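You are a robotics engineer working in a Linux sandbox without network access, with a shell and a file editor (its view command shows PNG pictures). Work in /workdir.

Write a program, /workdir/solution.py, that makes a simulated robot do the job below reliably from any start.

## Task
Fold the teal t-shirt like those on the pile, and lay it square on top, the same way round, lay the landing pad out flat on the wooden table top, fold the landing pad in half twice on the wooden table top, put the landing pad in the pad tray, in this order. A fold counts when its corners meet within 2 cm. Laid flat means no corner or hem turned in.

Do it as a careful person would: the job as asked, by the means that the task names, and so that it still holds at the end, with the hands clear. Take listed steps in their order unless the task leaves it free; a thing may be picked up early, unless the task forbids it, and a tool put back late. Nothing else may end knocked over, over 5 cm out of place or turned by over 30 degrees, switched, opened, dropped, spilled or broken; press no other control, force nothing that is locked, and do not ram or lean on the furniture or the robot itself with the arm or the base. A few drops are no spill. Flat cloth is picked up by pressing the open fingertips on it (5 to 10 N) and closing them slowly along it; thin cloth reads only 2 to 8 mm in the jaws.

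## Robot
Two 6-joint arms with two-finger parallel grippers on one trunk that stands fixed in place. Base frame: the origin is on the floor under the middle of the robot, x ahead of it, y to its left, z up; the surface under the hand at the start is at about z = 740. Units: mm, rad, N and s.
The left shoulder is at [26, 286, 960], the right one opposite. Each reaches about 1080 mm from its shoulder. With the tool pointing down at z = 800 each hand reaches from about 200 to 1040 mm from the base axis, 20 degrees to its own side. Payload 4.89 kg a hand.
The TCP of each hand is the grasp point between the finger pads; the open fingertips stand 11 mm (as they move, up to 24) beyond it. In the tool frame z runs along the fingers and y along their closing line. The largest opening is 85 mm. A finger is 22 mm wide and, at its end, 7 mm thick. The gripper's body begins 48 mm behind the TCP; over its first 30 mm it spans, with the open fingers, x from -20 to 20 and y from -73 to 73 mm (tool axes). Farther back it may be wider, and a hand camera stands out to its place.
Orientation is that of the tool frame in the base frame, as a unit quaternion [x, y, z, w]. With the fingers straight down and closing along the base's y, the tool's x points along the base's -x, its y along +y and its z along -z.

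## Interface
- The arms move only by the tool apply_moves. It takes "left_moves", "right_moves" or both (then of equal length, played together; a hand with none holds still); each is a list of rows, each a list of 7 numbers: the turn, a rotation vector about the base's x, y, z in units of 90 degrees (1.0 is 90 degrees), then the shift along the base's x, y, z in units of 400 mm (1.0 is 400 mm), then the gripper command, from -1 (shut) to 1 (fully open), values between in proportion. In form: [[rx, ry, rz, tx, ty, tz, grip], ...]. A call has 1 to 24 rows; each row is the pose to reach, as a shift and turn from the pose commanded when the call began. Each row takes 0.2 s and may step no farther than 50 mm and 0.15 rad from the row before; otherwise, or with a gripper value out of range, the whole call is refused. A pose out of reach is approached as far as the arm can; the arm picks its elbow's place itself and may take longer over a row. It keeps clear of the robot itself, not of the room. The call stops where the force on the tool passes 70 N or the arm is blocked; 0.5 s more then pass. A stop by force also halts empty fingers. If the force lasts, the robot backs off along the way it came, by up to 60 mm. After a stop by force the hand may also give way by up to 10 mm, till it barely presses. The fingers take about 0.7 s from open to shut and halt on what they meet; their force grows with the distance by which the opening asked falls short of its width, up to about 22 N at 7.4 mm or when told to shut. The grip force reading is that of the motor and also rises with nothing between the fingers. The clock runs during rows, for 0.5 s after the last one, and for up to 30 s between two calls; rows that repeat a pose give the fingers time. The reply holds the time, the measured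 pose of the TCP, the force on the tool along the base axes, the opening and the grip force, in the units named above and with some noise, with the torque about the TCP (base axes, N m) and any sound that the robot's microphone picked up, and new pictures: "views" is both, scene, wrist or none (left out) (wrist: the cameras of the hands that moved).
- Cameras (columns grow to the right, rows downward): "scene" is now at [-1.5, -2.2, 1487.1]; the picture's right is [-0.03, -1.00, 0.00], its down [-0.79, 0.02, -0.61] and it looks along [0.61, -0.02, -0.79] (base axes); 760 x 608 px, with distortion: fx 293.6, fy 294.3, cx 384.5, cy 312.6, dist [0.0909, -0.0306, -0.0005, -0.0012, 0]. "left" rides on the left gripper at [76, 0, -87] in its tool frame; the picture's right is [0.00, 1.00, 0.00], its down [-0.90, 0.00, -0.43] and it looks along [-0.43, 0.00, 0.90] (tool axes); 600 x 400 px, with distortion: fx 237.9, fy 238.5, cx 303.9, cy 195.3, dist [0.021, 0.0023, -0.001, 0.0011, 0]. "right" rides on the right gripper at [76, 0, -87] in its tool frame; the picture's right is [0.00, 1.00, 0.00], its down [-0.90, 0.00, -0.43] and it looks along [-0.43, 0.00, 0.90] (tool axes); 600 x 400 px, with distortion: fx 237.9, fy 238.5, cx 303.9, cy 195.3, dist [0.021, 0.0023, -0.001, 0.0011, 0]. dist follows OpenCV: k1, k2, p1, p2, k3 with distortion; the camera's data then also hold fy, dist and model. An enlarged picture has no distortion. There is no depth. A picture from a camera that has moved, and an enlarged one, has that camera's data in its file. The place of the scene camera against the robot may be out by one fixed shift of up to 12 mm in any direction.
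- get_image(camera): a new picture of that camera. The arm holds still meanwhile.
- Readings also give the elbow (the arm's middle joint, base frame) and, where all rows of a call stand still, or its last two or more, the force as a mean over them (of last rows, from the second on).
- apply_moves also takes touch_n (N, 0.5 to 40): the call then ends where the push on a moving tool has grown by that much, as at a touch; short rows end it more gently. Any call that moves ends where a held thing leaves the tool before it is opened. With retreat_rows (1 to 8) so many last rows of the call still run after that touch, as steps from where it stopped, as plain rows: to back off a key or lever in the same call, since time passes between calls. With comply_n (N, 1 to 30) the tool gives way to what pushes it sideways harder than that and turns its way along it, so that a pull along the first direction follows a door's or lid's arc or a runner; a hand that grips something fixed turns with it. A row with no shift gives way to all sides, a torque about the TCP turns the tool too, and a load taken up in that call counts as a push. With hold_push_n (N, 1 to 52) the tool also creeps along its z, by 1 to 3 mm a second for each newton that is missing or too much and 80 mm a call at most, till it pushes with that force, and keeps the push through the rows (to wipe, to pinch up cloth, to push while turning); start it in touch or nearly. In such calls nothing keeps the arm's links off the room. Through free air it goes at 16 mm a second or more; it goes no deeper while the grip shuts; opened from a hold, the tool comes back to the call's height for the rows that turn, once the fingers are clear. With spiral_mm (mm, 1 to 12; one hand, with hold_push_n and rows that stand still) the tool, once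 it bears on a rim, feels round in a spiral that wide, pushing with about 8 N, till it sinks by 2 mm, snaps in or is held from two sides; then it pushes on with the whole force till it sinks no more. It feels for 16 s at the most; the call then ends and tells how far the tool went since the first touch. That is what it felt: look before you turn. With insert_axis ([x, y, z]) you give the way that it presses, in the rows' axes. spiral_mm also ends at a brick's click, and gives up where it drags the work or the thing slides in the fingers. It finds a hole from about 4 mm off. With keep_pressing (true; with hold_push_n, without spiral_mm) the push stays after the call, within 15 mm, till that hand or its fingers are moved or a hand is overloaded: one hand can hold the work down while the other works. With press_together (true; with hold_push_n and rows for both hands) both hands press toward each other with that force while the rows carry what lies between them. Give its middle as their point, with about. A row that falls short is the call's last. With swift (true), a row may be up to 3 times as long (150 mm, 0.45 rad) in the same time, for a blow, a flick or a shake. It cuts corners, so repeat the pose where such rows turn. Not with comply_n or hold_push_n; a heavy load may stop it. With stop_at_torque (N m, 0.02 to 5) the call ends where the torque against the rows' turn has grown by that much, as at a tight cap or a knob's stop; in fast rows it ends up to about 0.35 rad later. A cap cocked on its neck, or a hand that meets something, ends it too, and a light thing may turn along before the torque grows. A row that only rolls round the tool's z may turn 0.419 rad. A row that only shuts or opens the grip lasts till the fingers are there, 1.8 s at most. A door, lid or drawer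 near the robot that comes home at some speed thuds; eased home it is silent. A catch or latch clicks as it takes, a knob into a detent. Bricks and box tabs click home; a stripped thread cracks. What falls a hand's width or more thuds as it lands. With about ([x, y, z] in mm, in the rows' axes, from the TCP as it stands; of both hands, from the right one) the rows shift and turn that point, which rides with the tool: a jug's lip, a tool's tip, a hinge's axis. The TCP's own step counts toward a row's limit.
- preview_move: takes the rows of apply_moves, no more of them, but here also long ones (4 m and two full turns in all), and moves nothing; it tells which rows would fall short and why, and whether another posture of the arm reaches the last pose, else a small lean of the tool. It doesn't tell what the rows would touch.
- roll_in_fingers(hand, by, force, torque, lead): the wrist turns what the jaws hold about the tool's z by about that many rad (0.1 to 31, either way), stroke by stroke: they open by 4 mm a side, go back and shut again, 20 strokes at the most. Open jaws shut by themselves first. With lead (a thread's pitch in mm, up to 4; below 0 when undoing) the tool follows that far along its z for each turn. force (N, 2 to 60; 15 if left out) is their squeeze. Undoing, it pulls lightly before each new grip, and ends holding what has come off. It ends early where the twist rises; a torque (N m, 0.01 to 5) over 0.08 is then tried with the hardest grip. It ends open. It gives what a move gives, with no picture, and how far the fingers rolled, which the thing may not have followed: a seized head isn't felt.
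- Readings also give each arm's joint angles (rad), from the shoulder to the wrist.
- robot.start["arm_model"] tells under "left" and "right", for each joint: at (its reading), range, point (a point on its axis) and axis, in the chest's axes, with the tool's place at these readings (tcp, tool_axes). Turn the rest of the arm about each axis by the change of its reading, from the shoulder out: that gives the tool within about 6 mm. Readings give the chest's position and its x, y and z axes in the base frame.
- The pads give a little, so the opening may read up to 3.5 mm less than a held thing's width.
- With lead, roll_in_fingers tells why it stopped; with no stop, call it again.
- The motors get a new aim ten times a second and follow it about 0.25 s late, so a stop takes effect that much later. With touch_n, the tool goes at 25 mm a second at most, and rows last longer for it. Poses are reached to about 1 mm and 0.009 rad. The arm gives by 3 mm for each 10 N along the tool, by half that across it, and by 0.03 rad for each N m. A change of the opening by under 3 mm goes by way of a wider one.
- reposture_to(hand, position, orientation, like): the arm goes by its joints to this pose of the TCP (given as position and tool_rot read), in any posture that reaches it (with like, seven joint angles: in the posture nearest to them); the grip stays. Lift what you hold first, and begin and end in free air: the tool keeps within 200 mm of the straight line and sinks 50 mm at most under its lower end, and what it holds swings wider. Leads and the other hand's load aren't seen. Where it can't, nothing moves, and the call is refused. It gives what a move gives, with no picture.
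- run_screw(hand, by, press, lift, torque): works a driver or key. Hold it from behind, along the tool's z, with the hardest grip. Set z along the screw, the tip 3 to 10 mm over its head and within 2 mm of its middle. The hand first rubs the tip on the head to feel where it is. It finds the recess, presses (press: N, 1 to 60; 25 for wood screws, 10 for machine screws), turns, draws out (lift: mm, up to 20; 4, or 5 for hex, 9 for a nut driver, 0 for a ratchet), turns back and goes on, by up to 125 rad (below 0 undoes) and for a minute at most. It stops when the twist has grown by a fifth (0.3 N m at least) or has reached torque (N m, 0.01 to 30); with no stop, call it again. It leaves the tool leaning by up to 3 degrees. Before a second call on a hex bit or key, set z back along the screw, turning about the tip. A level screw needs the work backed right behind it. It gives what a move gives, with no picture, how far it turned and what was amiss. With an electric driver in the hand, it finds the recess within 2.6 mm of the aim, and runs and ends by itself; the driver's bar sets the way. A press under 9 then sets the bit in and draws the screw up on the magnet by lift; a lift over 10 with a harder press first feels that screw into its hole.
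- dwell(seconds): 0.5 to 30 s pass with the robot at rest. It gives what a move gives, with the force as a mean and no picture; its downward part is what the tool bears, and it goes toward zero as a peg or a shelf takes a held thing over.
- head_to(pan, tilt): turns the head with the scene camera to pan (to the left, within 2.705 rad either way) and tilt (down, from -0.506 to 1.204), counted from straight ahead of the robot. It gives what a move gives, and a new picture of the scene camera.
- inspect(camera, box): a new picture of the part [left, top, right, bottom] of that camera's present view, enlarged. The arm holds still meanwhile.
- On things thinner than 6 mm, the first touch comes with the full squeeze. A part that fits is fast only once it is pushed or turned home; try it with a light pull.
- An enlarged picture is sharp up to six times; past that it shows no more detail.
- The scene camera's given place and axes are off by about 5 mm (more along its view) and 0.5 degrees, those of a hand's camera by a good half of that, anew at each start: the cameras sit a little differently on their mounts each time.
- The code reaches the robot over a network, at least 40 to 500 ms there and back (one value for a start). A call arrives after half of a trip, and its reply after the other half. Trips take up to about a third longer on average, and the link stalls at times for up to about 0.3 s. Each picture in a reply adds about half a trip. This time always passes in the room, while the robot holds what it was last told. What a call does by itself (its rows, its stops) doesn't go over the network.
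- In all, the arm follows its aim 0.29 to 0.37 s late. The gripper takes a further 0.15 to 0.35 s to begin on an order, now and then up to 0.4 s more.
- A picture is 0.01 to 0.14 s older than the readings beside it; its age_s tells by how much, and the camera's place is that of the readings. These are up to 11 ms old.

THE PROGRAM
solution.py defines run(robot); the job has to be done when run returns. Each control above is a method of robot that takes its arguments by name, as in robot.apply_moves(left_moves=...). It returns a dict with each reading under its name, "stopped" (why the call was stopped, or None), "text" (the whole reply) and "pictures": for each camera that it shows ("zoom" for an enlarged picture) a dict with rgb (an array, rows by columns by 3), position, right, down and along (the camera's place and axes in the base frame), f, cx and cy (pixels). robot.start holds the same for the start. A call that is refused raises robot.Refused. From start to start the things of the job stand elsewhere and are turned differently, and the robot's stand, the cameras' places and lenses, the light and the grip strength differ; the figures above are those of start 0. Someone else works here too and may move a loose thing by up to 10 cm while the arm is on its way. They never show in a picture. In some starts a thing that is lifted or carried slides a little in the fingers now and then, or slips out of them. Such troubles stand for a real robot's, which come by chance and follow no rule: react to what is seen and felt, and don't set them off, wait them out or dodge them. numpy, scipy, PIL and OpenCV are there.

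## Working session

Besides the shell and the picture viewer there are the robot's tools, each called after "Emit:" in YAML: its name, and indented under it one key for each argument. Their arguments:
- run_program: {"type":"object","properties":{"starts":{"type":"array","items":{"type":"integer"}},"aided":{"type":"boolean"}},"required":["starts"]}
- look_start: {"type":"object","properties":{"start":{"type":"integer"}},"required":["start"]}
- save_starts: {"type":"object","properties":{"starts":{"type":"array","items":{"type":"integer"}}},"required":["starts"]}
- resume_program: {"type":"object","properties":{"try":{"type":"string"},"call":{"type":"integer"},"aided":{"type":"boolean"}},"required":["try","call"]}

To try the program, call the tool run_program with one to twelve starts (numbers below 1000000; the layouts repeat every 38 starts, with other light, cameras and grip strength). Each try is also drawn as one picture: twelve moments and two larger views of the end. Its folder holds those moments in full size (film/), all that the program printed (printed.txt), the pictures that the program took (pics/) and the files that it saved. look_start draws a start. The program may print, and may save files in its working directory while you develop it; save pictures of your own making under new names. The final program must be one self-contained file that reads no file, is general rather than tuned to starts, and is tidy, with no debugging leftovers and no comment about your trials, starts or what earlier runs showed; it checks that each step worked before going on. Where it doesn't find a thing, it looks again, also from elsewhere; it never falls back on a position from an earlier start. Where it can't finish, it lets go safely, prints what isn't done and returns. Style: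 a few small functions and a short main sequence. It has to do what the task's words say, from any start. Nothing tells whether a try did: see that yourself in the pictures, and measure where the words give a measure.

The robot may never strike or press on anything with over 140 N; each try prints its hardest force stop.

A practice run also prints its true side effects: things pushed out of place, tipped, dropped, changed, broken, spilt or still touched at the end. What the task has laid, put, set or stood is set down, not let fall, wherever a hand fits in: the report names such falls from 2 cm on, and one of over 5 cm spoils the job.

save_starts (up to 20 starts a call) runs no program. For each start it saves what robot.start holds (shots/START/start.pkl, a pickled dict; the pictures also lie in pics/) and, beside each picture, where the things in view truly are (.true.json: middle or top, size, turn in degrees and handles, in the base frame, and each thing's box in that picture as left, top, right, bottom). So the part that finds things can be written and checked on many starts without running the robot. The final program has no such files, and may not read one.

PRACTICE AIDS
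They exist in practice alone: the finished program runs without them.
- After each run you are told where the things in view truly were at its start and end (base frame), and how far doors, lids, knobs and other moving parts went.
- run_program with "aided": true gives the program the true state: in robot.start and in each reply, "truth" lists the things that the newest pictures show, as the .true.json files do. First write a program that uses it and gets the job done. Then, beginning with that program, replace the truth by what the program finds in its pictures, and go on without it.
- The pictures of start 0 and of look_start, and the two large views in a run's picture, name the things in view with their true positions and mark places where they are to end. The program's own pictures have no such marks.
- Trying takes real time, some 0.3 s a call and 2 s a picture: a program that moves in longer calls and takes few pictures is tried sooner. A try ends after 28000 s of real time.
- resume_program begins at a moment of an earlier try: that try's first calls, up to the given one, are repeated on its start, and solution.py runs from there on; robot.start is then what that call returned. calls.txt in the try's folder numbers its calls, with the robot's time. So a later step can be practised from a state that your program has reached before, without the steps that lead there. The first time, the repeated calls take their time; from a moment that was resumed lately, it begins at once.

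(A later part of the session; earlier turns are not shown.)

```bash
cd /workdir && cat src/40_shirt* src/50_flat* src/60_fold* src/70_job*
```

```text
# ---------------------------------------------------------------- the t-shirt

def survey(bench):
    bench.eye.calibrate()
    bench.arms.park()
    wood = bench.eye.look().outlines(["wood"], 0)
    require(wood, "the table is nowhere to be seen")
    bench.table = hull(np.vstack(wood))
    bench.find("tray", TRAY_RIM - 10)
    bench.find("pad", 2)
    bench.find("pile", PILE_TOP / 2, rank=1)
    return from_above(bench, PILE_TOP - 8)


def from_above(bench, height):
    """The frame of what tops the pile, as the right hand's camera sees it."""
    middle = bench.seen["pile"].mean(0)
    bench.arms.go({"right": pose(middle + (25, 0), 290, 0, (0.1, 0), 85)})
    patches = bench.eye.from_hand("right").outlines(COLOURS["pile"], height)
    require(patches, "the pile is nowhere to be seen")
    return Frame.fitted(max(patches, key=lambda o: depth(o, middle)), 0)


def fold_sides(bench, pile):
    """Lifts the shirt by its left fold line and lays it down with both sides underneath."""
    outline = bench.find("t-shirt", 3)
    shirt = Frame.fitted(outline, pile.angle)
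    hem = -shirt.size[0] / 2
    line = shirt.edges(outline, hem + 100).mean() + 0.45 * pile.size[1]
    shoulder, hem = shirt.turned(-1).edges(outline, -line)
    bench.take("t-shirt", shirt.at(hem + 16, line), shirt.at(shoulder - 18, line), 4, (-QUARTER, -QUARTER))
    wish = Frame(shirt.at(30, -40), 0.87, (pile.size[1], shoulder - hem))
    laid = bench.lay("t-shirt", [wish], SIDES_UNDER)
    bench.arms.let_go(26)
    strip = Frame.fitted(bench.find("t-shirt", 10, laid.centre), laid.angle - QUARTER)
    require(abs(strip.size[1] - pile.size[1]) < 45 and strip.size[0] > 1.7 * pile.size[0], "the shirt's sides are not folded")
    return strip


def fold_across(bench, strip, pile):
    """Lifts the strip by its middle and lays it beside the pile, the hem under the neck."""
    outline = bench.find("t-shirt", 10, strip.centre)
    strip = Frame.fitted(outline, strip.angle)
    left, right = strip.edges(outline, 0)
    bench.take("t-shirt", strip.at(0, left - 20), strip.at(0, right + 20), 8, slack=0)
    laid = bench.lay("t-shirt", [Frame(pile.at(0, 340), pile.angle, pile.size)], HEM_UNDER)
    bench.arms.let_go(26)
    pack = Frame.fitted(bench.find("t-shirt", 16, laid.centre), laid.angle)
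    require(np.abs(pack.size - pile.size).max() < 45, "the shirt is not folded across")
    return pack


def stack(bench, pack, pile):
    bench.find("pile", PILE_TOP / 2, pile.centre)
    pack = Frame.fitted(bench.find("t-shirt", 16, pack.centre), pack.angle)
    pile = from_above(bench, PILE_TOP - 8)
    grip = {"right": pose(pack.at(0, 38 - pack.size[1] / 2), 14, pack.angle, opening=56)}
    bench.approach("t-shirt", grip)
    bench.pinch(grip)
    bench.tow("right", pack.turned(-1), pile.turned(-1), "pile", ONTO_PILE)
    bench.arms.park()
    top = from_above(bench, PILE_TOP + 16)
    require(np.linalg.norm(top.centre - pile.centre) < 30 and (top.size < pile.size + 45).all(), "the shirt is not square on the pile")
    del bench.seen["t-shirt"]


# ---------------------------------------------------------------- laying the landing pad out

def corners(outline):
    """The outline's pointed corners: their tips, their inward directions and how far they are from square."""
    before, after = (np.roll(outline, k, 0) - outline for k in (10, -10))
    sense = np.sign(cv2.contourArea(np.float32(outline), True))
    angles = np.angle((before @ [1, 1j]) / (after @ [1, 1j])) * sense % (2 * np.pi)
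    tips = np.flatnonzero((angles == ndimage.minimum_filter1d(angles, 21, mode="wrap")) & (angles < 2.4))
    return [(outline[i], unit(heading(before[i] + after[i])), abs(angles[i] - QUARTER)) for i in tips]


def farthest(outline, angle):
    return outline[np.argmax(outline @ unit(angle))]


def in_the_clear(bench, place):
    return depth(bench.table, place) > 25 and depth(bench.seen["tray"], place) < -50


def open_space(bench):
    return bench.room("pad", [Frame((560, -30), 0, (PAD_SIDE + 20, PAD_SIDE + 20))], lambda frame: [])


def draw_in(bench, outline):
    """Slides the pad by its leading part toward the open table."""
    way = heading(open_space(bench).centre - outline.mean(0))
    place = farthest(outline, way)
    place = place + 50 * unit(heading(outline.mean(0) - place))
    hand = "left" if place[1] > 0 else "right"
    bench.wipe("pad", {hand: pose(place, 3)}, {hand: pose(place + 130 * unit(way), 3)})


def corner_grips(bench, outline):
    """Places to pinch at the two corners that most likely end one edge and have not been pleated."""
    choices = []
    for (left, into_left, odd_left), (right, into_right, odd_right) in itertools.permutations(corners(outline), 2):
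        frame, half = between(left, right)
        grips = [left + 22 * into_left - 22 * frame.axes[1], right + 22 * into_right + 22 * frame.axes[1]]
        line, apart = between(*grips)
        if half > 70 and abs(frame.angle) < 1 and all(feasible(abreast(line, w, 0, 0, turns=ACROSS), 0) for w in (apart, apart - 20)):
            body = frame.local(outline.mean(0))[0]
            pleats = sum(np.linalg.norm(p - q) < 70 for p in grips for q in bench.pinched)
            cramped = sum(not in_the_clear(bench, p) for p in grips)
            flaws = 40 * (odd_left + odd_right + abs(frame.angle) + cramped) + 100 * pleats + 20 * (body > 0)
            choices.append((min(half, PAD_SIDE / 2) / 2 + 2 * abs(body) - flaws, grips))
    return max(choices, key=lambda choice: choice[0])[1] if choices else []


def hang_out(bench):
    """Lifts the pad by two corners and lays it down face up."""
    outline = bench.find("pad", 2)
    grips = corner_grips(bench, outline)
    if not (grips and all(in_the_clear(bench, p) for p in grips)):
        draw_in(bench, outline)
        raise Failed("the pad's corners were not free")
    face_up = bench.eye.view.mask("face").sum() > bench.eye.view.mask("back").sum()
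    line, half = between(*grips)
    ahead = 1 if (line.local(outline.mean(0))[0] < 0) == face_up else -1
    bench.take("pad", *grips, turns=ACROSS, slack=0.7 * PAD_SIDE - half)
    laid = bench.lay("pad", [Frame((560, -30), 0, (PAD_SIDE + 20, PAD_SIDE + 20))], np.multiply(SPREAD, (ahead, 1, 1, 1)))
    bench.smooth_out(ahead)
    return laid


def stretch(bench, outline, flat):
    """Strokes the pad out along the shortest side that both hands reach, if any is too short."""
    tips = [farthest(outline, flat.angle + (k + 0.5) * QUARTER) - 42 * unit(flat.angle + (k + 0.5) * QUARTER) for k in range(4)]
    sides = [between(tips[k], tips[k - step]) for k in range(4) for step in (1, 3)]
    for line, half in sorted(sides, key=lambda side: side[1] + 5 * abs(side[0].angle)):
        start, end = (abreast(line, w, 0, 3, turns=[-line.angle] * 2) for w in (half, PAD_SIDE / 2 - 10))
        if half < PAD_SIDE / 2 - 40 and all(feasible(step) and all(in_the_clear(bench, p) for p in step.values()) for step in (start, end)):
            return bench.wipe("pad", start, end)
    raise Failed("the pad does not lie flat")


def lay_flat(bench):
    flat = attempt(4, hang_out, bench)
    for strokes in range(4):
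        outline = bench.find("pad", 2)
        flat = Frame.fitted(outline, flat.angle)
        require(not bench.eye.view.outlines(["back"], 2, 600), "part of the pad is turned over")
        rim = Frame(flat.centre, flat.angle, (PAD_SIDE, PAD_SIDE)).rim()
        if min(depth(outline, p) for p in rim) > -20 and area(outline) > 0.95 * PAD_SIDE ** 2:
            return flat
        require(strokes < STROKES, "the pad does not lie flat")
        stretch(bench, outline, flat)


STROKES = 2


def shake_out(bench):
    """Lifts the pad by the top layer of one of its own corners, far from the print, till all folds fall open."""
    outline = bench.find("pad", 4)

    def printed(corner):
        around = [p for p in corner[0] + np.mgrid[-100:101:5, -100:101:5].reshape(2, -1).T if depth(outline, p) > 5]
        return bench.eye.view.share(["grey"], around, 4) + 0.03 * corner[2] + (not in_the_clear(bench, corner[0] + 42 * corner[1]))
    require(corners(outline), "the pad shows no corner")
    tip, inward, _ = min(corners(outline), key=printed)
    require(in_the_clear(bench, tip + 42 * inward), "the pad's corners are not free")
    grip = {"left": pose(tip + 42 * inward, 4, wrap(heading(inward), np.pi), opening=46)}
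    bench.approach("pad", grip)
    bench.pinch(grip)
    space = open_space(bench)
    bench.arms.go({"left": moved(grip["left"], 250 * UP, 0)}, {"left": pose(space.at(-120, 170), 580, -0.8)}, pace=30)
    bench.arms.go({"left": pose(space.at(-130, 150), 470, -0.8)}, {"left": pose(space.at(160, -160), 20, -0.8)}, pace=22)
    bench.unpinch(46, 3)


# ---------------------------------------------------------------- folding the landing pad

def corner_stack(bench, stack, floor):
    """The top layer's corner and the corners that show beside it, in the frame `stack`, whose u points out of the pad."""
    bench.arms.go({"left": pose(stack.at(-35), 80, wrap(stack.angle - np.pi), opening=60)}, pace=30)
    view = bench.eye.from_hand("left", (200, 70, 410, 228))
    layers, whole = view.layers(floor + 5), view.outlines(COLOURS["pad"], floor + 2, 500)
    require(layers and whole, "the pad's corners are not where they were")
    top = stack.local(farthest(layers[0], stack.angle)) + (2, 0)
    tips = [stack.local(tip) for tip, inward, _ in corners(evenly(whole[0], 0.6)) if inward @ stack.axes[0] < -0.6]
    return top, [tip for tip in tips if np.linalg.norm(tip - top) > 5 and tip[0] > -30]


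def even_corners(bench, angle, floor=0, enough=13):
    """Shifts the top layer till the corners that lie at this angle from the pad's middle meet."""
    stack = Frame(farthest(bench.find("pad", floor + 3), angle), angle)
    yaw = wrap(angle - np.pi)
    bench.arms.go({"left": pose(stack.at(-35), 140, yaw, opening=60)})
    for shifts in range(5):
        top, others = corner_stack(bench, stack, floor)
        apart = max(np.linalg.norm(a - b) for a in others + [top] for b in others + [top])
        shift = np.mean(others or [top], 0) - (4, 0) - top
        require(apart < 55, "the pad's corners are far apart")
        if apart < enough or np.linalg.norm(shift) < 6 or shifts == 4:
            return apart
        bench.pinch({"left": pose(stack.at(*top - (42, 0)), floor + 8, yaw, opening=44)}, push=5)
        bench.arms.go(*({"left": pose(stack.at(*top - (42, 0) + part * shift), floor + 18, yaw)} for part in (0, 0.7)), pace=8)
        bench.unpinch(44, floor + 7)


def fold_once(bench, flat):
    """Lifts the pad by its middle, lays it down doubled and rolls the fold flat at both ends."""
    outline = bench.find("pad", 2)
    flat = Frame.fitted(outline, flat.angle)
    left, right = flat.edges(outline, 0)
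    bench.take("pad", flat.at(-5, left - 17), flat.at(1, right + 17))
    laid = bench.lay("pad", [Frame((545, 10), -0.7, (PAD_SIDE / 2, PAD_SIDE))], DOUBLED)
    bench.arms.let_go(26)
    half = Frame.fitted(bench.find("pad", 5), laid.angle)
    fold = half.size[0] / 2
    bench.arms.go(abreast(half, 150, fold - 35, 120), abreast(half, 150, fold - 35, 6), pace=30)
    bench.arms.go(abreast(half, 150, fold + 5, 6), abreast(half, 150, fold + 15, 50), pace=6)
    return Frame.fitted(bench.find("pad", 5), laid.angle)


def take_doubled(bench, half, tries):
    """Pinches the doubled pad across its middle, the left hand where the lower layer shows beside the upper one."""
    arms, lean = bench.arms, 0.12
    outline = bench.find("pad", 5)
    frame = Frame.fitted(outline, half.angle + QUARTER)
    left, right = frame.edges(outline, 0)
    edge = Frame(frame.at(next(tries), left), frame.angle)
    arms.go(*({"left": pose(edge.at(0, v), z, frame.angle - QUARTER, lean * frame.axes[1], 56)} for v, z in ((-11, 130), (-31, 60))))
    view = bench.eye.from_hand("left")
    places = [edge.at(u, v) for u in range(-35, 36, 5) for v in np.arange(-50, 30, 0.5)]
    lower, upper = (80 * view.share(tints, places, 2) - 50 for tints in (["face", "back", "grey"], ["face", "grey"]))
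    require(abs(lower) < 15, "something has been moved")
    on_edge = pose(edge.at(0, min(upper + 8, lower - 3) + HEEL - 11), 3, frame.angle - QUARTER, lean * frame.axes[1], 56)
    line, apart = between(on_edge[:2], frame.at(0, right + 6))
    grips = {**abreast(line, apart, 0, 4, opening=56), "left": on_edge}
    bench.approach("pad", grips)
    bench.pinch(grips)
    lifted = {h: moved(p, 14 * UP, 0) for h, p in grips.items()}
    arms.go(*[lifted] * 3, pace=12)
    if arms.opening("left") < 3.3 or not arms.holding(HANDS):
        arms.go({**lifted, "left": moved(lifted["left"], np.r_[min(lower - upper - 13, 0) * frame.axes[1], 0])})
        bench.unpinch(56, 4)
        raise Failed("a layer of the pad was missed")
    arms.go(abreast(line, apart, 0, 60))


def fold_again(bench, half):
    """Folds the doubled pad and lays it before the tray, the new fold toward it."""
    tray = Frame.fitted(bench.find("tray", TRAY_RIM - 10), QUARTER / 2)
    attempt(6, take_doubled, bench, half, itertools.cycle((0, 3, -2)))
    wishes = [Frame(side.at(-310), side.angle, (PAD_SIDE / 2, PAD_SIDE / 2)) for side in map(tray.turned, (-1, 0, 1))]
    laid = bench.lay("pad", wishes, QUARTERED)
    bench.arms.let_go(26)
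    return Frame.fitted(bench.find("pad", 10), laid.angle)


def fold_pad(bench, first):
    if not next(first, False):
        attempt(3, shake_out, bench)
    half = attempt(3, fold_once, bench, attempt(4, lay_flat, bench))
    require(np.abs(half.size - (PAD_SIDE / 2, PAD_SIDE)).max() < 25, "the first fold came out askew")
    for turn in (1.5, 2.5):
        require(attempt(3, even_corners, bench, half.angle + turn * QUARTER, 0, 19) < MEET, "the first fold's corners do not meet")
    pack = fold_again(bench, half)
    require(np.abs(pack.size - PAD_SIDE / 2).max() < 28, "the second fold came out askew")
    require(attempt(3, even_corners, bench, pack.angle + 1.5 * QUARTER) < MEET, "the second fold's corners do not meet")
    return pack


def put_in_tray(bench, pack):
    outline = bench.find("pad", 10)
    pack = Frame.fitted(outline, pack.angle)
    tray = Frame.fitted(bench.find("tray", TRAY_RIM - 10), heading(bench.seen["tray"].mean(0) - pack.at(-200)))
    fold = pack.turned(-1).edges(outline, -14)[0]
    grip = {"left": pose(pack.at(fold - 10, 14), 8, wrap(pack.angle + QUARTER - 0.3, np.pi) + 0.3, opening=52)}
    bench.approach("pad", grip)
    bench.pinch(grip, -24 * pack.axes[0])
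    bench.tow("left", pack, Frame(tray.at(0, -10), tray.angle), "tray", INTO_TRAY)
    require((np.abs(tray.local(bench.find("pad", 14))) < tray.size / 2 - 5).all(), "the pad is not inside the tray")
    return tray


HEEL = 0


# ---------------------------------------------------------------- the job

def attempt(tries, step, bench, *known):
    """Repeats a step till it works; after a failure the hands first set down what they hold."""
    for left in reversed(range(tries)):
        try:
            return step(bench, *known)
        except (Failed, bench.arms.robot.Refused) as why:
            print(f"{step.__name__}: {why}")
            bench.arms.put_down()
            require(left, why)


def run(robot):
    bench = Bench(robot)
    to_do = ["fold the t-shirt", "lay it on the pile", "lay out and fold the landing pad", "put it in the tray"]
    try:
        pile = attempt(2, survey, bench)
        strip = attempt(3, fold_sides, bench, pile)
        shirt = attempt(3, fold_across, bench, strip, pile)
        to_do.pop(0)
        attempt(3, stack, bench, shirt, pile)
        to_do.pop(0)
        pad = attempt(4, fold_pad, bench, iter([True]))
        to_do.pop(0)
        tray = attempt(3, put_in_tray, bench, pad)
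        apart = attempt(3, even_corners, bench, tray.angle + 1.5 * QUARTER, TRAY_FLOOR)
        bench.arms.park()
        require(apart < MEET, "the corners do not meet in the tray")
        print("The job is done.")
    except (Failed, robot.Refused) as why:
        print(f"Gave up, as {why}. Not done: {', '.join(to_do)}.")
```

```bash
cd /workdir; cat dev/spy.py dev/padonly.py dev/x.py dev/res.py; cat tools/build.sh tools/rb.sh tools/last.sh tools/steps.sh tools/mont.py tools/lib.py tools/sub.py tools/errs.py
```

```text
import pickle, time, sys, os, re, traceback
T0 = time.time(); BUDGET = 9999
STD = ("time_s", "left_", "right_", "chest", "head", "left joints", "right joints", "stops so far")
np.set_printoptions(suppress=True, precision=2, linewidth=200)
I = lambda v: str(np.round(v).astype(int).tolist()).replace(" ", "")
_m = re.search(r"start(\d+)", os.getcwd()); K = int(_m.group(1)) if _m else 0


class Spy:
    def __init__(s, robot):
        s.r = robot; s.start = robot.start; s.Refused = robot.Refused; s.truth = {}; s.n = 0; s.calls = 0; s.last = robot.start; s.zoom = None
        sys.stdout = open("log.txt", "w", buffering=1)
        s.note(robot.start)

    def note(s, r):
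        t = r.get("truth") or []
        for o in t if isinstance(t, list) else t.get("things", []):
            if o["name"].startswith("folded") and o["centre"][2] < 760: continue
            s.truth.setdefault(o["name"], {}).update(o)
            old = s.truth.get("_" + o["name"])
            if "corners" in o and (old is None or np.abs(np.array(old) - o["own_corners"]).max() > 2):
                s.truth["_" + o["name"]] = o["own_corners"]
                print("    TRUE", o["name"][:4], str([o["own_corners"], o.get("neck"), o["top_z"], o["lies_open"]]).replace(".0,", ",").replace(".0]", "]").replace(" ", ""))

    def __getattr__(s, name):
        def call(**kw):
            if s.last["time_s"] - s.start["time_s"] > BUDGET: raise TimeoutError("budget")
            r = getattr(s.r, name)(**kw)
            s.calls += 1
            if name == "apply_moves":
                s.last = r
                for l in r["text"].split("\n"):
                    if not l.startswith(STD): print("   ! call", s.calls, l[:200])
                s.say("   hold" if "hold_push_n" in kw else "      ")
            s.zoom = r.get("pictures", {}).get("zoom", s.zoom)
            s.note(r)
            return r
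        return call

    def say(s, tag=""):
        L = s.last
        print(tag, "#%d t=%.0f w=%.0f" % (s.calls, L["time_s"], time.time() - T0), *["%s %s F%s o%.1f g%.0f" % (h[0], I(L[h + "_position"]), I(L[h + "_wrist_force"]), L[h + "_opening"], L[h + "_grip_force"]) for h in HANDS])

    def keep(s, name):
        s.n += 1
        name = "%02d_%s" % (s.n, name)
        pickle.dump({**s.zoom, "truth": s.truth, "error": s.bench.eye.error}, open(name + ".pkl", "wb"))
        cv2.imwrite(name + ".png", s.zoom["rgb"][:, :, ::-1])


FITS = []
_fitted = Frame.fitted.__func__
def _fit(cls, outline, near):
    FITS.append(_fitted(cls, outline, near)); return FITS[-1]
Frame.fitted = classmethod(_fit)


def spread(c3):
    d = np.linalg.norm(c3[:, None] - c3, axis=2)
    return d.max() if d.max() < 250 else np.sort(d)[:, 1].max()


def watched(step):
    def inner(bench, *a, **k):
        s = bench.arms.robot; s.bench = bench; name = step.__name__; verdict = "ok"; out = None
        print("BEGIN", name, "#%d" % s.calls)
        try:
            out = step(bench, *a, **k)
            return out
        except Exception as e:
            verdict = "FAIL " + str(e); raise
        finally:
            if name in ("stretch", "hang_out", "shake_out") and verdict == "ok": Frame.fitted(bench.find("pad", 2), 0)
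            if name != "even_corners": s.keep(name)
            f = FITS[-1] if FITS else Frame((0, 0), 0); t = ""
            shirt = name in SHIRT_STEPS
            o = s.truth.get("teal t-shirt" if shirt else "landing pad")
            if name == "corner_stack": f = a[0]; t = "seen %s %s " % (I(out[0]), I(out[1])) if out else ""
            if name == "even_corners" and out is not None: t = "apart %.0f " % out
            if o and name != "survey":
                c3 = np.array(o["own_corners"]); c = f.local(c3[:, :2])
                if shirt: t = "corners %s neck %s" % (I(c), I(f.local(o["neck"][:2])))
                elif name in ("lay_flat", "stretch", "hang_out", "shake_out"): t = "sides " + I(np.linalg.norm(c - np.roll(c, 1, 0), axis=1)) + " diag " + I(np.linalg.norm(c[:2] - c[2:], axis=1)) + " turn %.1f" % heading((c3[3] - c3[0])[:2])
                elif name == "fold_once": t = "pairs %s %s max %.0f" % (I(c[0] - c[3]), I(c[1] - c[2]), spread(c3))
                elif name == "corner_stack": t += "true %s z %s max %.0f" % (I(c[np.abs(c).max(1) < 80]), I(c3[:, 2] - 740), spread(c3))
                elif name == "take_doubled": t = "centres top %.1f bottom %.1f" % (c[:2, 0].mean(), c[2:, 0].mean())
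                else: t += "corners %s max %.0f" % (I(c - c.mean(0)), spread(c3))
                t += " top %d open %.2f" % (o["top_z"] - 740, o["lies_open"])
            if o and name in ("survey", "stack"): t += " pile " + I(f.local(s.truth["folded teal t-shirt"]["centre"][:2]))
            print("STEP", name, "t=%.0f" % s.last["time_s"], I(f.centre), "%.2f" % f.angle, "size", I(f.size), t, verdict)
    inner.__name__ = step.__name__
    return inner


SHIRT_STEPS = ("survey", "fold_sides", "fold_across", "stack")
for _n in SHIRT_STEPS + ("hang_out", "stretch", "shake_out", "lay_flat", "fold_once", "take_doubled", "fold_again", "corner_stack", "even_corners", "put_in_tray"): globals()[_n] = watched(globals()[_n])
_run = run
def run(robot):
    try: _run(Spy(robot))
    except Exception: print("Gave up", traceback.format_exc()[-400:].replace("\n", "|"))

def dump(bench):
    a = bench.arms
    o = bench.find("t-shirt", 3); c = o.mean(0); p = bench.seen["pile"].mean(0)
    a.go({"right": pose(c, 100, 0, opening=48)}, {"right": pose(c, 0, 0, opening=48)})
    now = a.at("right"); a.play([{"right": moved(now, opening=x)} for x in (48, 0, 0)], hold_push_n=7.5)
    a.go({"right": pose(c + (0, -100), 330)}, {"right": pose(p + (0, -200), 330)}, {"right": pose(p + (0, -200), 300, opening=60)}, pace=46)
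    del bench.seen["t-shirt"]

def snap(bench, name, places, height=10):
    bench.eye.look(places, height); bench.arms.robot.keep(name)

def run(robot):
    bench = Bench(Spy(robot))
    try:
        survey(bench); dump(bench); trial(bench)
    except Exception as e:
        print("Gave up", traceback.format_exc()[-600:] if not isinstance(e, Failed) else e)

STARTS = [76, 78, 79, 80, 83, 84, 85, 86, 88, 89, 92, 98]
VAR = STARTS.index(K) if K in STARTS else 0

def hand_snap(bench, name, hands=HANDS, box=(100, 30, 500, 330)):
    for h in hands:
        bench.eye.robot.inspect(camera=h, box=list(box)); bench.arms.robot.keep(name + "_" + h)

def true_corners(bench):
    return np.array(bench.arms.robot.truth["landing pad"]["own_corners"])


def trial(bench, first=True):
    pad = attempt(1, fold_pad, bench, iter([first]))
    tray = attempt(2, put_in_tray, bench, pad)
    attempt(2, even_corners, bench, tray.angle + 1.5 * QUARTER, TRAY_FLOOR)
    bench.find("pad", 10); bench.arms.robot.keep("end")

STARTS = [77, 81, 87, 90, 91, 99, 103, 104, 105, 108, 82, 107]
VAR = STARTS.index(K)
STROKES = (2, 0, 2)[VAR % 3]
HEEL = (0, 5, 9)[VAR // 4]
BUDGET = 400

def run(robot):
    robot.start.setdefault("pictures", {})
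    for h in HANDS: robot.start["pictures"].setdefault(h, {"rgb": np.zeros((400, 600, 3))})
    bench = Bench(Spy(robot)); bench.arms.robot.bench = bench
    bench.eye.error = np.array(ERRS[K])
    try:
        bench.arms.park(); bench.eye.turn(0)
        bench.table = hull(np.vstack(bench.eye.look().outlines(["wood"], 0)))
        resumed(bench)
    except Exception as e:
        print("Gave up", traceback.format_exc()[-600:] if not isinstance(e, Failed) else e)
#!/bin/sh
cd /workdir && cat src/*.py "$@" > solution.py && python3 -m py_compile solution.py && wc -l solution.py
#!/bin/sh
cd /workdir && tools/build.sh dev/spy.py dev/padonly.py dev/errs.py dev/res.py "$@"; date
#!/bin/sh
cd /workdir && date; d=$(ls -d runs/* | tail -1); echo $d; grep -E "STEP|Gave|   !|Error" $d/log.txt | cut -c1-200; python3 tools/mont.py my/m.png 4 400 $d/[0-9]*.png
#!/bin/sh
# steps.sh RUN [pattern]
cd /workdir; for d in runs/$1_*; do echo "== ${d#*start} L$(( ${d#*start} % 38 ))"; grep -E "^(STEP (${2:-.})|VAR|Gave|   !|[A-Za-z]*Error)" $d/log.txt | sed -E 's/^STEP //; s/t=[0-9]+ \[[-0-9,]*\] [-0-9.]* //; s/size \[0,0\] //; s/ ok$//; s/; the commanded.*//; s/ \(the readings.*//; /^(corner_stack|take_d)/s/ top [0-9]+ open [0-9.]+//; s/^corner_stack/ cs/' | cut -c1-170; done
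import sys,cv2,numpy as np
out=sys.argv[1]; cols=int(sys.argv[2]); w=int(sys.argv[3]); fs=sys.argv[4:]
ims=[]
for f in fs:
    if "*" in f: continue
    im=cv2.imread(f); s=w/im.shape[1]; im=cv2.resize(im,(w,int(im.shape[0]*s)),interpolation=cv2.INTER_AREA if s<1 else cv2.INTER_CUBIC)
    cv2.putText(im,'/'.join(f.split('/')[-2:])[:-4],(4,14),0,.45,(0,255,255),1); ims.append(im)
rows=[]
for k in range(0,len(ims),cols):
    r=ims[k:k+cols]; H=max(i.shape[0] for i in r)
    r=[np.pad(i,((0,H-i.shape[0]),(0,0),(0,0))) for i in r]+[np.zeros((H,w,3),np.uint8)]*(cols-len(r))
    rows.append(np.hstack(r))
cv2.imwrite(out,np.vstack(rows))
import glob,pickle,json,sys,time
for _f in sorted(glob.glob('/workdir/src/*.py')): exec(open(_f).read())
np.set_printoptions(suppress=True,precision=1,linewidth=200)
def loadcam(png):
    c=json.load(open(png[:-4]+'.json')); c={k:(np.array(v) if isinstance(v,list) else v) for k,v in c.items()}
    c['rgb']=cv2.imread(png)[:,:,::-1]; return c

def loadview(pkl):
    z=pickle.load(open(pkl,'rb')); hand=z['position'][2]<1400
    return View(corrected(z,z['error']*(not hand))), z['truth']
import glob
def sub(a, b):
    hits=[p for p in glob.glob('/workdir/src/*.py') if a in open(p).read()]
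    assert len(hits)==1 and open(hits[0]).read().count(a)==1,(a,hits)
    s=open(hits[0]).read(); open(hits[0],'w').write(s.replace(a,b))
def cut(a, z, b):
    """replace from a up to (not including) z"""
    hits=[p for p in glob.glob('/workdir/src/*.py') if a in open(p).read()]
    assert len(hits)==1,(a,hits)
    s=open(hits[0]).read(); i=s.index(a); j=s.index(z,i+1) if z else len(s)
    open(hits[0],'w').write(s[:i]+b+s[j:])
import sys,glob,pickle,numpy as np
out={}
for d in sorted(glob.glob('/workdir/runs/*_start*')):
    f=glob.glob(d+'/01_survey.pkl')
    if f and int(d.split('/')[-1][:3])>=25:
        out[int(d.split('start')[1].split('_')[0])]=np.round(pickle.load(open(f[0],'rb'))['error'],5).tolist()
open('/workdir/dev/errs.py','w').write('\nERRS = %r\n'%out)
```

```bash
cd /workdir && tools/steps.sh 030 'hang|stretch|lay_flat|fold|take|corner|put' | head -150; ls runs/030_start87
```

```text
== 103 L27
hang_out size [203,175] sides [187,238,194,189] diag [280,291] turn -0.2 top 59 open 0.35 FAIL a pinch missed the cloth
   ! call 35 stopped in row 1 (left hand): the force on the tool changed by as much as was asked
hang_out size [344,357] sides [316,350,273,275] diag [93,454] turn 0.7 top 33 open 0.57
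stretch size [353,359] sides [336,368,285,286] diag [99,461] turn 0.7 top 32 open 0.59
stretch size [354,361] sides [333,374,286,284] diag [104,460] turn 0.7 top 32 open 0.59
lay_flat size [354,361] sides [333,374,286,284] diag [104,460] turn 0.7 top 32 open 0.59 FAIL the pad does not lie flat
hang_out size [386,375] sides [355,379,368,351] diag [534,492] turn -0.1 top 9 open 1.00
stretch size [380,375] sides [349,373,365,348] diag [520,493] turn -0.1 top 10 open 1.00
stretch size [379,376] sides [352,373,366,353] diag [522,499] turn -0.0 top 10 open 1.00
lay_flat size [379,376] sides [352,373,366,353] diag [522,499] turn -0.0 top 10 open 1.00 FAIL the pad does not lie flat
hang_out size [386,377] sides [350,376,371,332] diag [537,470] turn -0.1 top 11 open 1.00
stretch size [381,377] sides [347,377,368,322] diag [524,473] turn -0.1 top 11 open 0.99
stretch size [380,377] sides [347,376,367,325] diag [525,473] turn -0.1 top 10 open 0.99
lay_flat size [380,377] sides [347,376,367,325] diag [525,473] turn -0.1 top 10 open 0.99 FAIL the pad does not lie flat
hang_out size [388,375] sides [359,378,366,322] diag [526,479] turn -0.2 top 16 open 1.00
stretch size [377,371] sides [345,372,365,319] diag [508,481] turn -0.1 top 12 open 0.97
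stretch size [377,371] sides [345,372,365,319] diag [508,481] turn -0.1 top 12 open 0.97 FAIL budget
lay_flat size [377,371] sides [345,372,365,319] diag [508,481] turn -0.1 top 12 open 0.97 FAIL budget
Gave up 00, in confirm
TimeoutError: budget
== 104 L28
hang_out size [205,176] sides [223,220,187,185] diag [280,294] turn -0.1 top 59 open 0.35 FAIL a pinch missed the cloth
hang_out size [293,318] sides [237,296,328,258] diag [36,375] turn 2.3 top 48 open 0.45
lay_flat size [294,319] sides [237,296,328,258] diag [36,375] turn 2.3 top 48 open 0.45 FAIL the pad does not lie flat
hang_out size [389,296] sides [288,218,343,219] diag [431,327] turn 0.0 top 20 open 0.77
lay_flat size [389,296] sides [288,218,343,219] diag [431,327] turn 0.0 top 20 open 0.77 FAIL part of the pad is turned over
   ! call 104 stopped in row 7 (right hand): the force on the tool passed its limit at 70 N
hang_out size [381,303] sides [294,204,335,295] diag [440,354] turn 0.2 top 24 open 0.77
lay_flat size [381,304] sides [294,204,335,295] diag [440,354] turn 0.2 top 24 open 0.77 FAIL part of the pad is turned over
hang_out size [377,348] sides [293,245,361,306] diag [446,403] turn 0.0 top 24 open 0.87
lay_flat size [377,349] sides [293,245,361,306] diag [446,403] turn 0.0 top 24 open 0.87 FAIL the pad does not lie flat
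Gave up the pad does not lie flat
== 105 L29
hang_out size [354,347] sides [287,352,307,233] diag [437,106] turn -2.1 top 34 open 0.59
stretch size [367,346] sides [290,357,332,265] diag [471,105] turn -2.1 top 28 open 0.60
stretch size [349,366] sides [292,367,312,281] diag [489,90] turn -2.0 top 25 open 0.59
lay_flat size [349,366] sides [292,367,312,281] diag [489,90] turn -2.0 top 25 open 0.59 FAIL the pad does not lie flat
hang_out size [384,375] sides [364,368,338,371] diag [510,510] turn -1.6 top 19 open 0.97
stretch size [382,382] sides [367,375,335,369] diag [505,518] turn -1.6 top 19 open 0.99
lay_flat size [382,382] sides [367,375,335,369] diag [505,518] turn -1.6 top 19 open 0.99
fold_once size [201,379] pairs [-13,369] [-23,339] max 18 top 20 open 0.53
 cs seen [-11,11] [[2,-2]] true [[2,-2],[-10,11]] z [1,6,2,2] max 18
 cs seen [-7,1] [[-2,0]] true [[-16,-2],[-1,0]] z [1,6,2,2] max 18
take_doubled size [379,201] centres top 132.3 bottom -148.6
fold_again size [207,209] corners [[-5,4],[40,3],[-24,-2],[-11,-5]] max 64 top 27 open 0.28
 cs seen [-1,3] [] true [[-11,-15],[-43,-47],[-1,2],[-13,-4]] z [1,1,1,3] max 64
put_in_tray size [269,280] corners [[-7,7],[30,3],[-14,-4],[-9,-5]] max 45 top 27 open 0.28
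 cs seen [-7,14] [[-3,1]] true [[-2,1],[-32,-22],[-5,14],[-10,11]] z [5,5,6,7] max 45
== 107 L31
hang_out size [204,176] sides [349,373,360,382] diag [540,495] turn -0.3 top 23 open 0.98 FAIL the pad's corners were not free
hang_out size [369,363] sides [351,324,374,314] diag [518,445] turn -0.1 top 38 open 0.93
   ! call 61 stopped in row 3 (left hand): the force on the tool passed its limit at 70 N
stretch size [369,363] sides [354,329,373,317] diag [514,456] turn -0.1 top 41 open 0.92 FAIL an arm was held up
lay_flat size [369,363] sides [354,329,373,317] diag [514,456] turn -0.1 top 41 open 0.92 FAIL an arm was held up
   ! call 78 stopped in row 5 (right hand): the force on the tool passed its limit at 70 N
hang_out size [369,363] sides [344,263,335,337] diag [458,444] turn 0.0 top 71 open 0.77 FAIL an arm was held up
   ! call 79 stopped in row 1 (left hand): the force on the tool changed by as much as was asked
hang_out size [377,313] sides [349,262,350,245] diag [460,401] turn -0.2 top 39 open 0.81
stretch size [371,303] sides [353,241,345,241] diag [441,407] turn -0.0 top 39 open 0.77
stretch size [362,314] sides [357,268,343,241] diag [442,422] turn 0.1 top 43 open 0.77
lay_flat size [362,314] sides [357,268,343,241] diag [442,422] turn 0.1 top 43 open 0.77 FAIL the pad does not lie flat
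hang_out size [362,314] sides [325,228,336,310] diag [439,408] turn 0.1 top 76 open 0.73 FAIL an arm was held up
   ! call 139 stopped in row 1 (left hand): the force on the tool changed by as much as was asked
hang_out size [365,313] sides [324,284,354,247] diag [467,388] turn -0.2 top 39 open 0.79
lay_flat size [365,313] sides [324,284,354,247] diag [467,388] turn -0.2 top 39 open 0.79 FAIL part of the pad is turned over
hang_out size [365,356] sides [334,317,333,337] diag [472,462] turn 0.0 top 39 open 0.88
stretch size [362,358] sides [340,270,324,344] diag [466,434] turn -0.1 top 43 open 0.84
stretch size [362,358] sides [346,310,305,343] diag [463,457] turn 0.0 top 42 open 0.85 FAIL budget
lay_flat size [362,358] sides [346,310,305,343] diag [463,457] turn 0.0 top 42 open 0.85 FAIL budget
Gave up ms.go({h: moved(self.arms.at(h), 50 * UP) for h in end})
TimeoutError: budget
== 108 L32
hang_out size [374,359] sides [206,305,328,216] diag [401,180] turn -1.7 top 26 open 0.73
stretch size [371,367] sides [201,301,330,215] diag [397,184] turn -1.7 top 26 open 0.73
stretch size [372,369] sides [199,301,331,216] diag [398,186] turn -1.7 top 26 open 0.73
lay_flat size [372,368] sides [199,301,331,216] diag [398,186] turn -1.7 top 26 open 0.73 FAIL the pad does not lie flat
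hang_out size [382,328] sides [333,273,377,345] diag [470,468] turn 0.2 top 32 open 0.86
stretch size [376,326] sides [322,273,371,333] diag [459,459] turn 0.3 top 33 open 0.85
stretch size [374,340] sides [320,271,371,358] diag [467,462] turn 0.3 top 30 open 0.85
lay_flat size [374,340] sides [320,271,371,358] diag [467,462] turn 0.3 top 30 open 0.85 FAIL the pad does not lie flat
hang_out size [376,341] sides [267,306,376,366] diag [444,476] turn 0.1 top 32 open 0.88
stretch size [374,343] sides [261,311,373,353] diag [449,461] turn -0.1 top 22 open 0.87
stretch size [376,345] sides [285,304,373,360] diag [436,490] turn 0.1 top 22 open 0.89
lay_flat size [375,344] sides [285,304,373,360] diag [436,490] turn 0.1 top 22 open 0.89 FAIL the pad does not lie flat
hang_out size [378,339] sides [313,278,374,359] diag [451,479] turn 0.3 top 22 open 0.89
stretch size [376,337] sides [311,272,372,350] diag [455,463] turn 0.2 top 20 open 0.87
stretch size [374,342] sides [313,269,368,350] diag [442,472] turn 0.3 top 19 open 0.86
lay_flat size [374,342] sides [313,269,368,350] diag [442,472] turn 0.3 top 19 open 0.86 FAIL the pad does not lie flat
Gave up the pad does not lie flat
== 77 L1
Gave up the pile is nowhere to be seen
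== 81 L5
hang_out size [205,176] sides [193,227,201,180] diag [269,296] turn -0.1 top 58 open 0.34 FAIL a pinch missed the cloth
hang_out size [257,421] sides [302,318,350,368] diag [73,461] turn 2.3 top 29 open 0.59
lay_flat size [260,422] sides [302,318,350,368] diag [73,461] turn 2.3 top 29 open 0.59 FAIL part of the pad is turned over
   ! call 80 stopped in row 7 (left hand): the force on the tool passed its limit at 70 N
hang_out size [319,371] sides [270,373,255,371] diag [465,445] turn 3.1 top 17 open 0.84
lay_flat size [319,371] sides [270,373,255,371] diag [465,445] turn 3.1 top 17 open 0.84 FAIL part of the pad is turned over
hang_out size [326,376] sides [272,362,265,378] diag [463,451] turn 0.0 top 17 open 0.86
lay_flat size [326,376] sides [272,362,265,378] diag [463,451] turn 0.0 top 17 open 0.86 FAIL part of the pad is turned over
hang_out size [382,380] sides [376,374,375,380] diag [537,528] turn 0.0 top 5 open 1.00
lay_flat size [382,380] sides [376,374,375,380] diag [537,528] turn 0.0 top 5 open 1.00 FAIL part of the pad is turned over
Gave up part of the pad is turned over
== 82 L6
hang_out size [205,175] sides [371,381,377,377] diag [542,523] turn -0.2 top 14 open 1.00 FAIL the pad's corners were not free
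   ! call 41 stopped in row 7 (left hand): the force on the tool passed its limit at 70 N
hang_out size [388,381] sides [378,381,377,380] diag [540,532] turn -0.0 top 5 open 1.00
lay_flat size [388,381] sides [378,381,377,380] diag [540,532] turn -0.0 top 5 open 1.00
fold_once size [196,385] pairs [-4,11] [-7,6] max 12 top 13 open 0.53
 cs seen [2,-2] [] true [[1,-2],[-9,3]] z [3,4,1,1] max 12
 cs seen [-1,-8] [[0,1]] true [[-1,-8],[-1,1]] z [3,4,1,1] max 12
take_doubled size [385,196] centres top 9.9 bottom 1.6
fold_again size [207,192] corners [[6,7],[9,11],[-8,-9],[-8,-9]] max 27 top 39 open 0.27
 cs seen [1,-4] [[0,1],[-3,24]] true [[-1,2],[0,-3],[-3,24],[-3,24]] z [1,4,3,1] max 27
 cs seen [-3,15] [[2,1],[0,23]] true [[1,1],[-2,15],[-1,23],[0,24]] z [1,8,3,1] max 23
Gave up the second fold's corners do not meet
== 87 L11
hang_out size [206,176] sides [169,244,179,190] diag [256,297] turn -0.2 top 59 open 0.35 FAIL a pinch missed the cloth
hang_out size [342,368] sides [314,311,361,368] diag [75,484] turn 2.2 top 28 open 0.60
stretch size [342,368] sides [314,311,361,368] diag [75,484] turn 2.2 top 28 open 0.60 FAIL the pad does not lie flat
lay_flat size [342,368] sides [314,311,361,368] diag [75,484] turn 2.2 top 28 open 0.60 FAIL the pad does not lie flat
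hang_out size [381,377] sides [372,370,370,376] diag [529,523] turn 0.0 top 10 open 1.00
lay_flat size [381,377] sides [372,370,370,376] diag [529,523] turn 0.0 top 10 open 1.00
fold_once size [200,386] pairs [-3,10] [-4,7] max 11 top 15 open 0.53
 cs seen [5,0] [] true [[2,-2],[-7,3]] z [5,4,5,1] max 11
 cs seen [-1,-6] [[2,4]] true [[-3,-7],[-1,1]] z [5,4,5,1] max 11
take_doubled size [386,200] centres top 12.3 bottom 2.8
fold_again size [201,191] corners [[1,8],[16,12],[-10,-10],[-7,-9]] max 35 top 34 open 0.27
 cs seen [-3,-18] [[5,-4],[-1,17]] true [[3,-5],[-6,-19],[-2,15],[-4,12]] z [1,5,6,3] max 35
 cs seen [4,13] [[7,-4]] true [[5,-5],[2,11],[0,12],[-1,12]] z [1,10,9,3] max 20
 cs seen [9,17] [[9,1]] true [[6,-2],[6,15],[5,14],[2,13]] z [1,10,8,3] max 19
 cs seen [11,12] [[7,21],[11,4]] true [[8,2],[9,11],[6,17],[5,17]] z [1,6,8,3] max 17
put_in_tray size [280,276] corners [[1,14],[8,-12],[-4,-4],[-5,1]] max 28 top 31 open 0.27
 cs seen [-23,8] [[-2,9],[4,-5]] true [[1,-7],[-22,6],[-8,9],[-4,6]] z [5,11,12,7] max 28
 cs seen [-11,-3] [[15,-6]] true [[12,-7],[-7,-3],[9,-1],[6,6]] z [5,28,21,7] max 30
 cs seen [13,-13] [[17,-4]] true [[14,-6],[12,-15],[14,-2],[8,7]] z [5,8,12,7] max 22
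== 90 L14
   ! call 35 stopped in row 4 (left hand): the held thing left the tool
hang_out size [203,174] sides [192,244,187,176] diag [270,291] turn -0.2 top 94 open 0.35 FAIL the pad slipped out
hang_out size [352,376] sides [319,379,320,153] diag [455,209] turn -1.9 top 44 open 0.67
lay_flat size [352,376] sides [319,379,320,153] diag [455,209] turn -1.9 top 44 open 0.67 FAIL part of the pad is turned over
hang_out size [387,376] sides [369,376,373,369] diag [534,518] turn -0.1 top 10 open 1.00
lay_flat size [387,376] sides [369,376,373,369] diag [534,518] turn -0.1 top 10 open 1.00
fold_once size [201,384] pairs [1,10] [-4,4] max 10 top 17 open 0.53
 cs seen [-2,2] [] true [[1,0],[-5,7]] z [2,5,5,1] max 10
 cs seen [-4,-4] [[-4,2]] true [[-1,-4],[0,2]] z [2,5,5,1] max 10
take_doubled size [384,201] centres top 1.2 bottom -3.1
fold_again size [211,194] corners [[19,14],[-11,-1],[-21,-7],[13,-6]] max 45 top 34 open 0.27
 cs seen [-3,-14] [[-1,-3],[-14,-45]] true [[-11,-46],[0,-14],[2,-3],[-21,-28]] z [1,4,4,2] max 45
01_survey.pkl
01_survey.png
02_hang_out.pkl
02_hang_out.png
03_hang_out.pkl
03_hang_out.png
04_stretch.pkl
04_stretch.png
05_lay_flat.pkl
05_lay_flat.png
06_hang_out.pkl
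06_hang_out.png
07_lay_flat.pkl
07_lay_flat.png
08_fold_once.pkl
08_fold_once.png
09_corner_stack.pkl
09_corner_stack.png
10_corner_stack.pkl
10_corner_stack.png
11_take_doubled.pkl
11_take_doubled.png
12_fold_again.pkl
12_fold_again.png
13_corner_stack.pkl
13_corner_stack.png
14_corner_stack.pkl
14_corner_stack.png
15_corner_stack.pkl
15_corner_stack.png
16_corner_stack.pkl
16_corner_stack.png
17_put_in_tray.pkl
17_put_in_tray.png
18_corner_stack.pkl
18_corner_stack.png
19_corner_stack.pkl
19_corner_stack.png
20_corner_stack.pkl
20_corner_stack.png
21_end.pkl
21_end.png
calls.txt
film
film.png
log.txt
pics
printed.txt
solution.py
```

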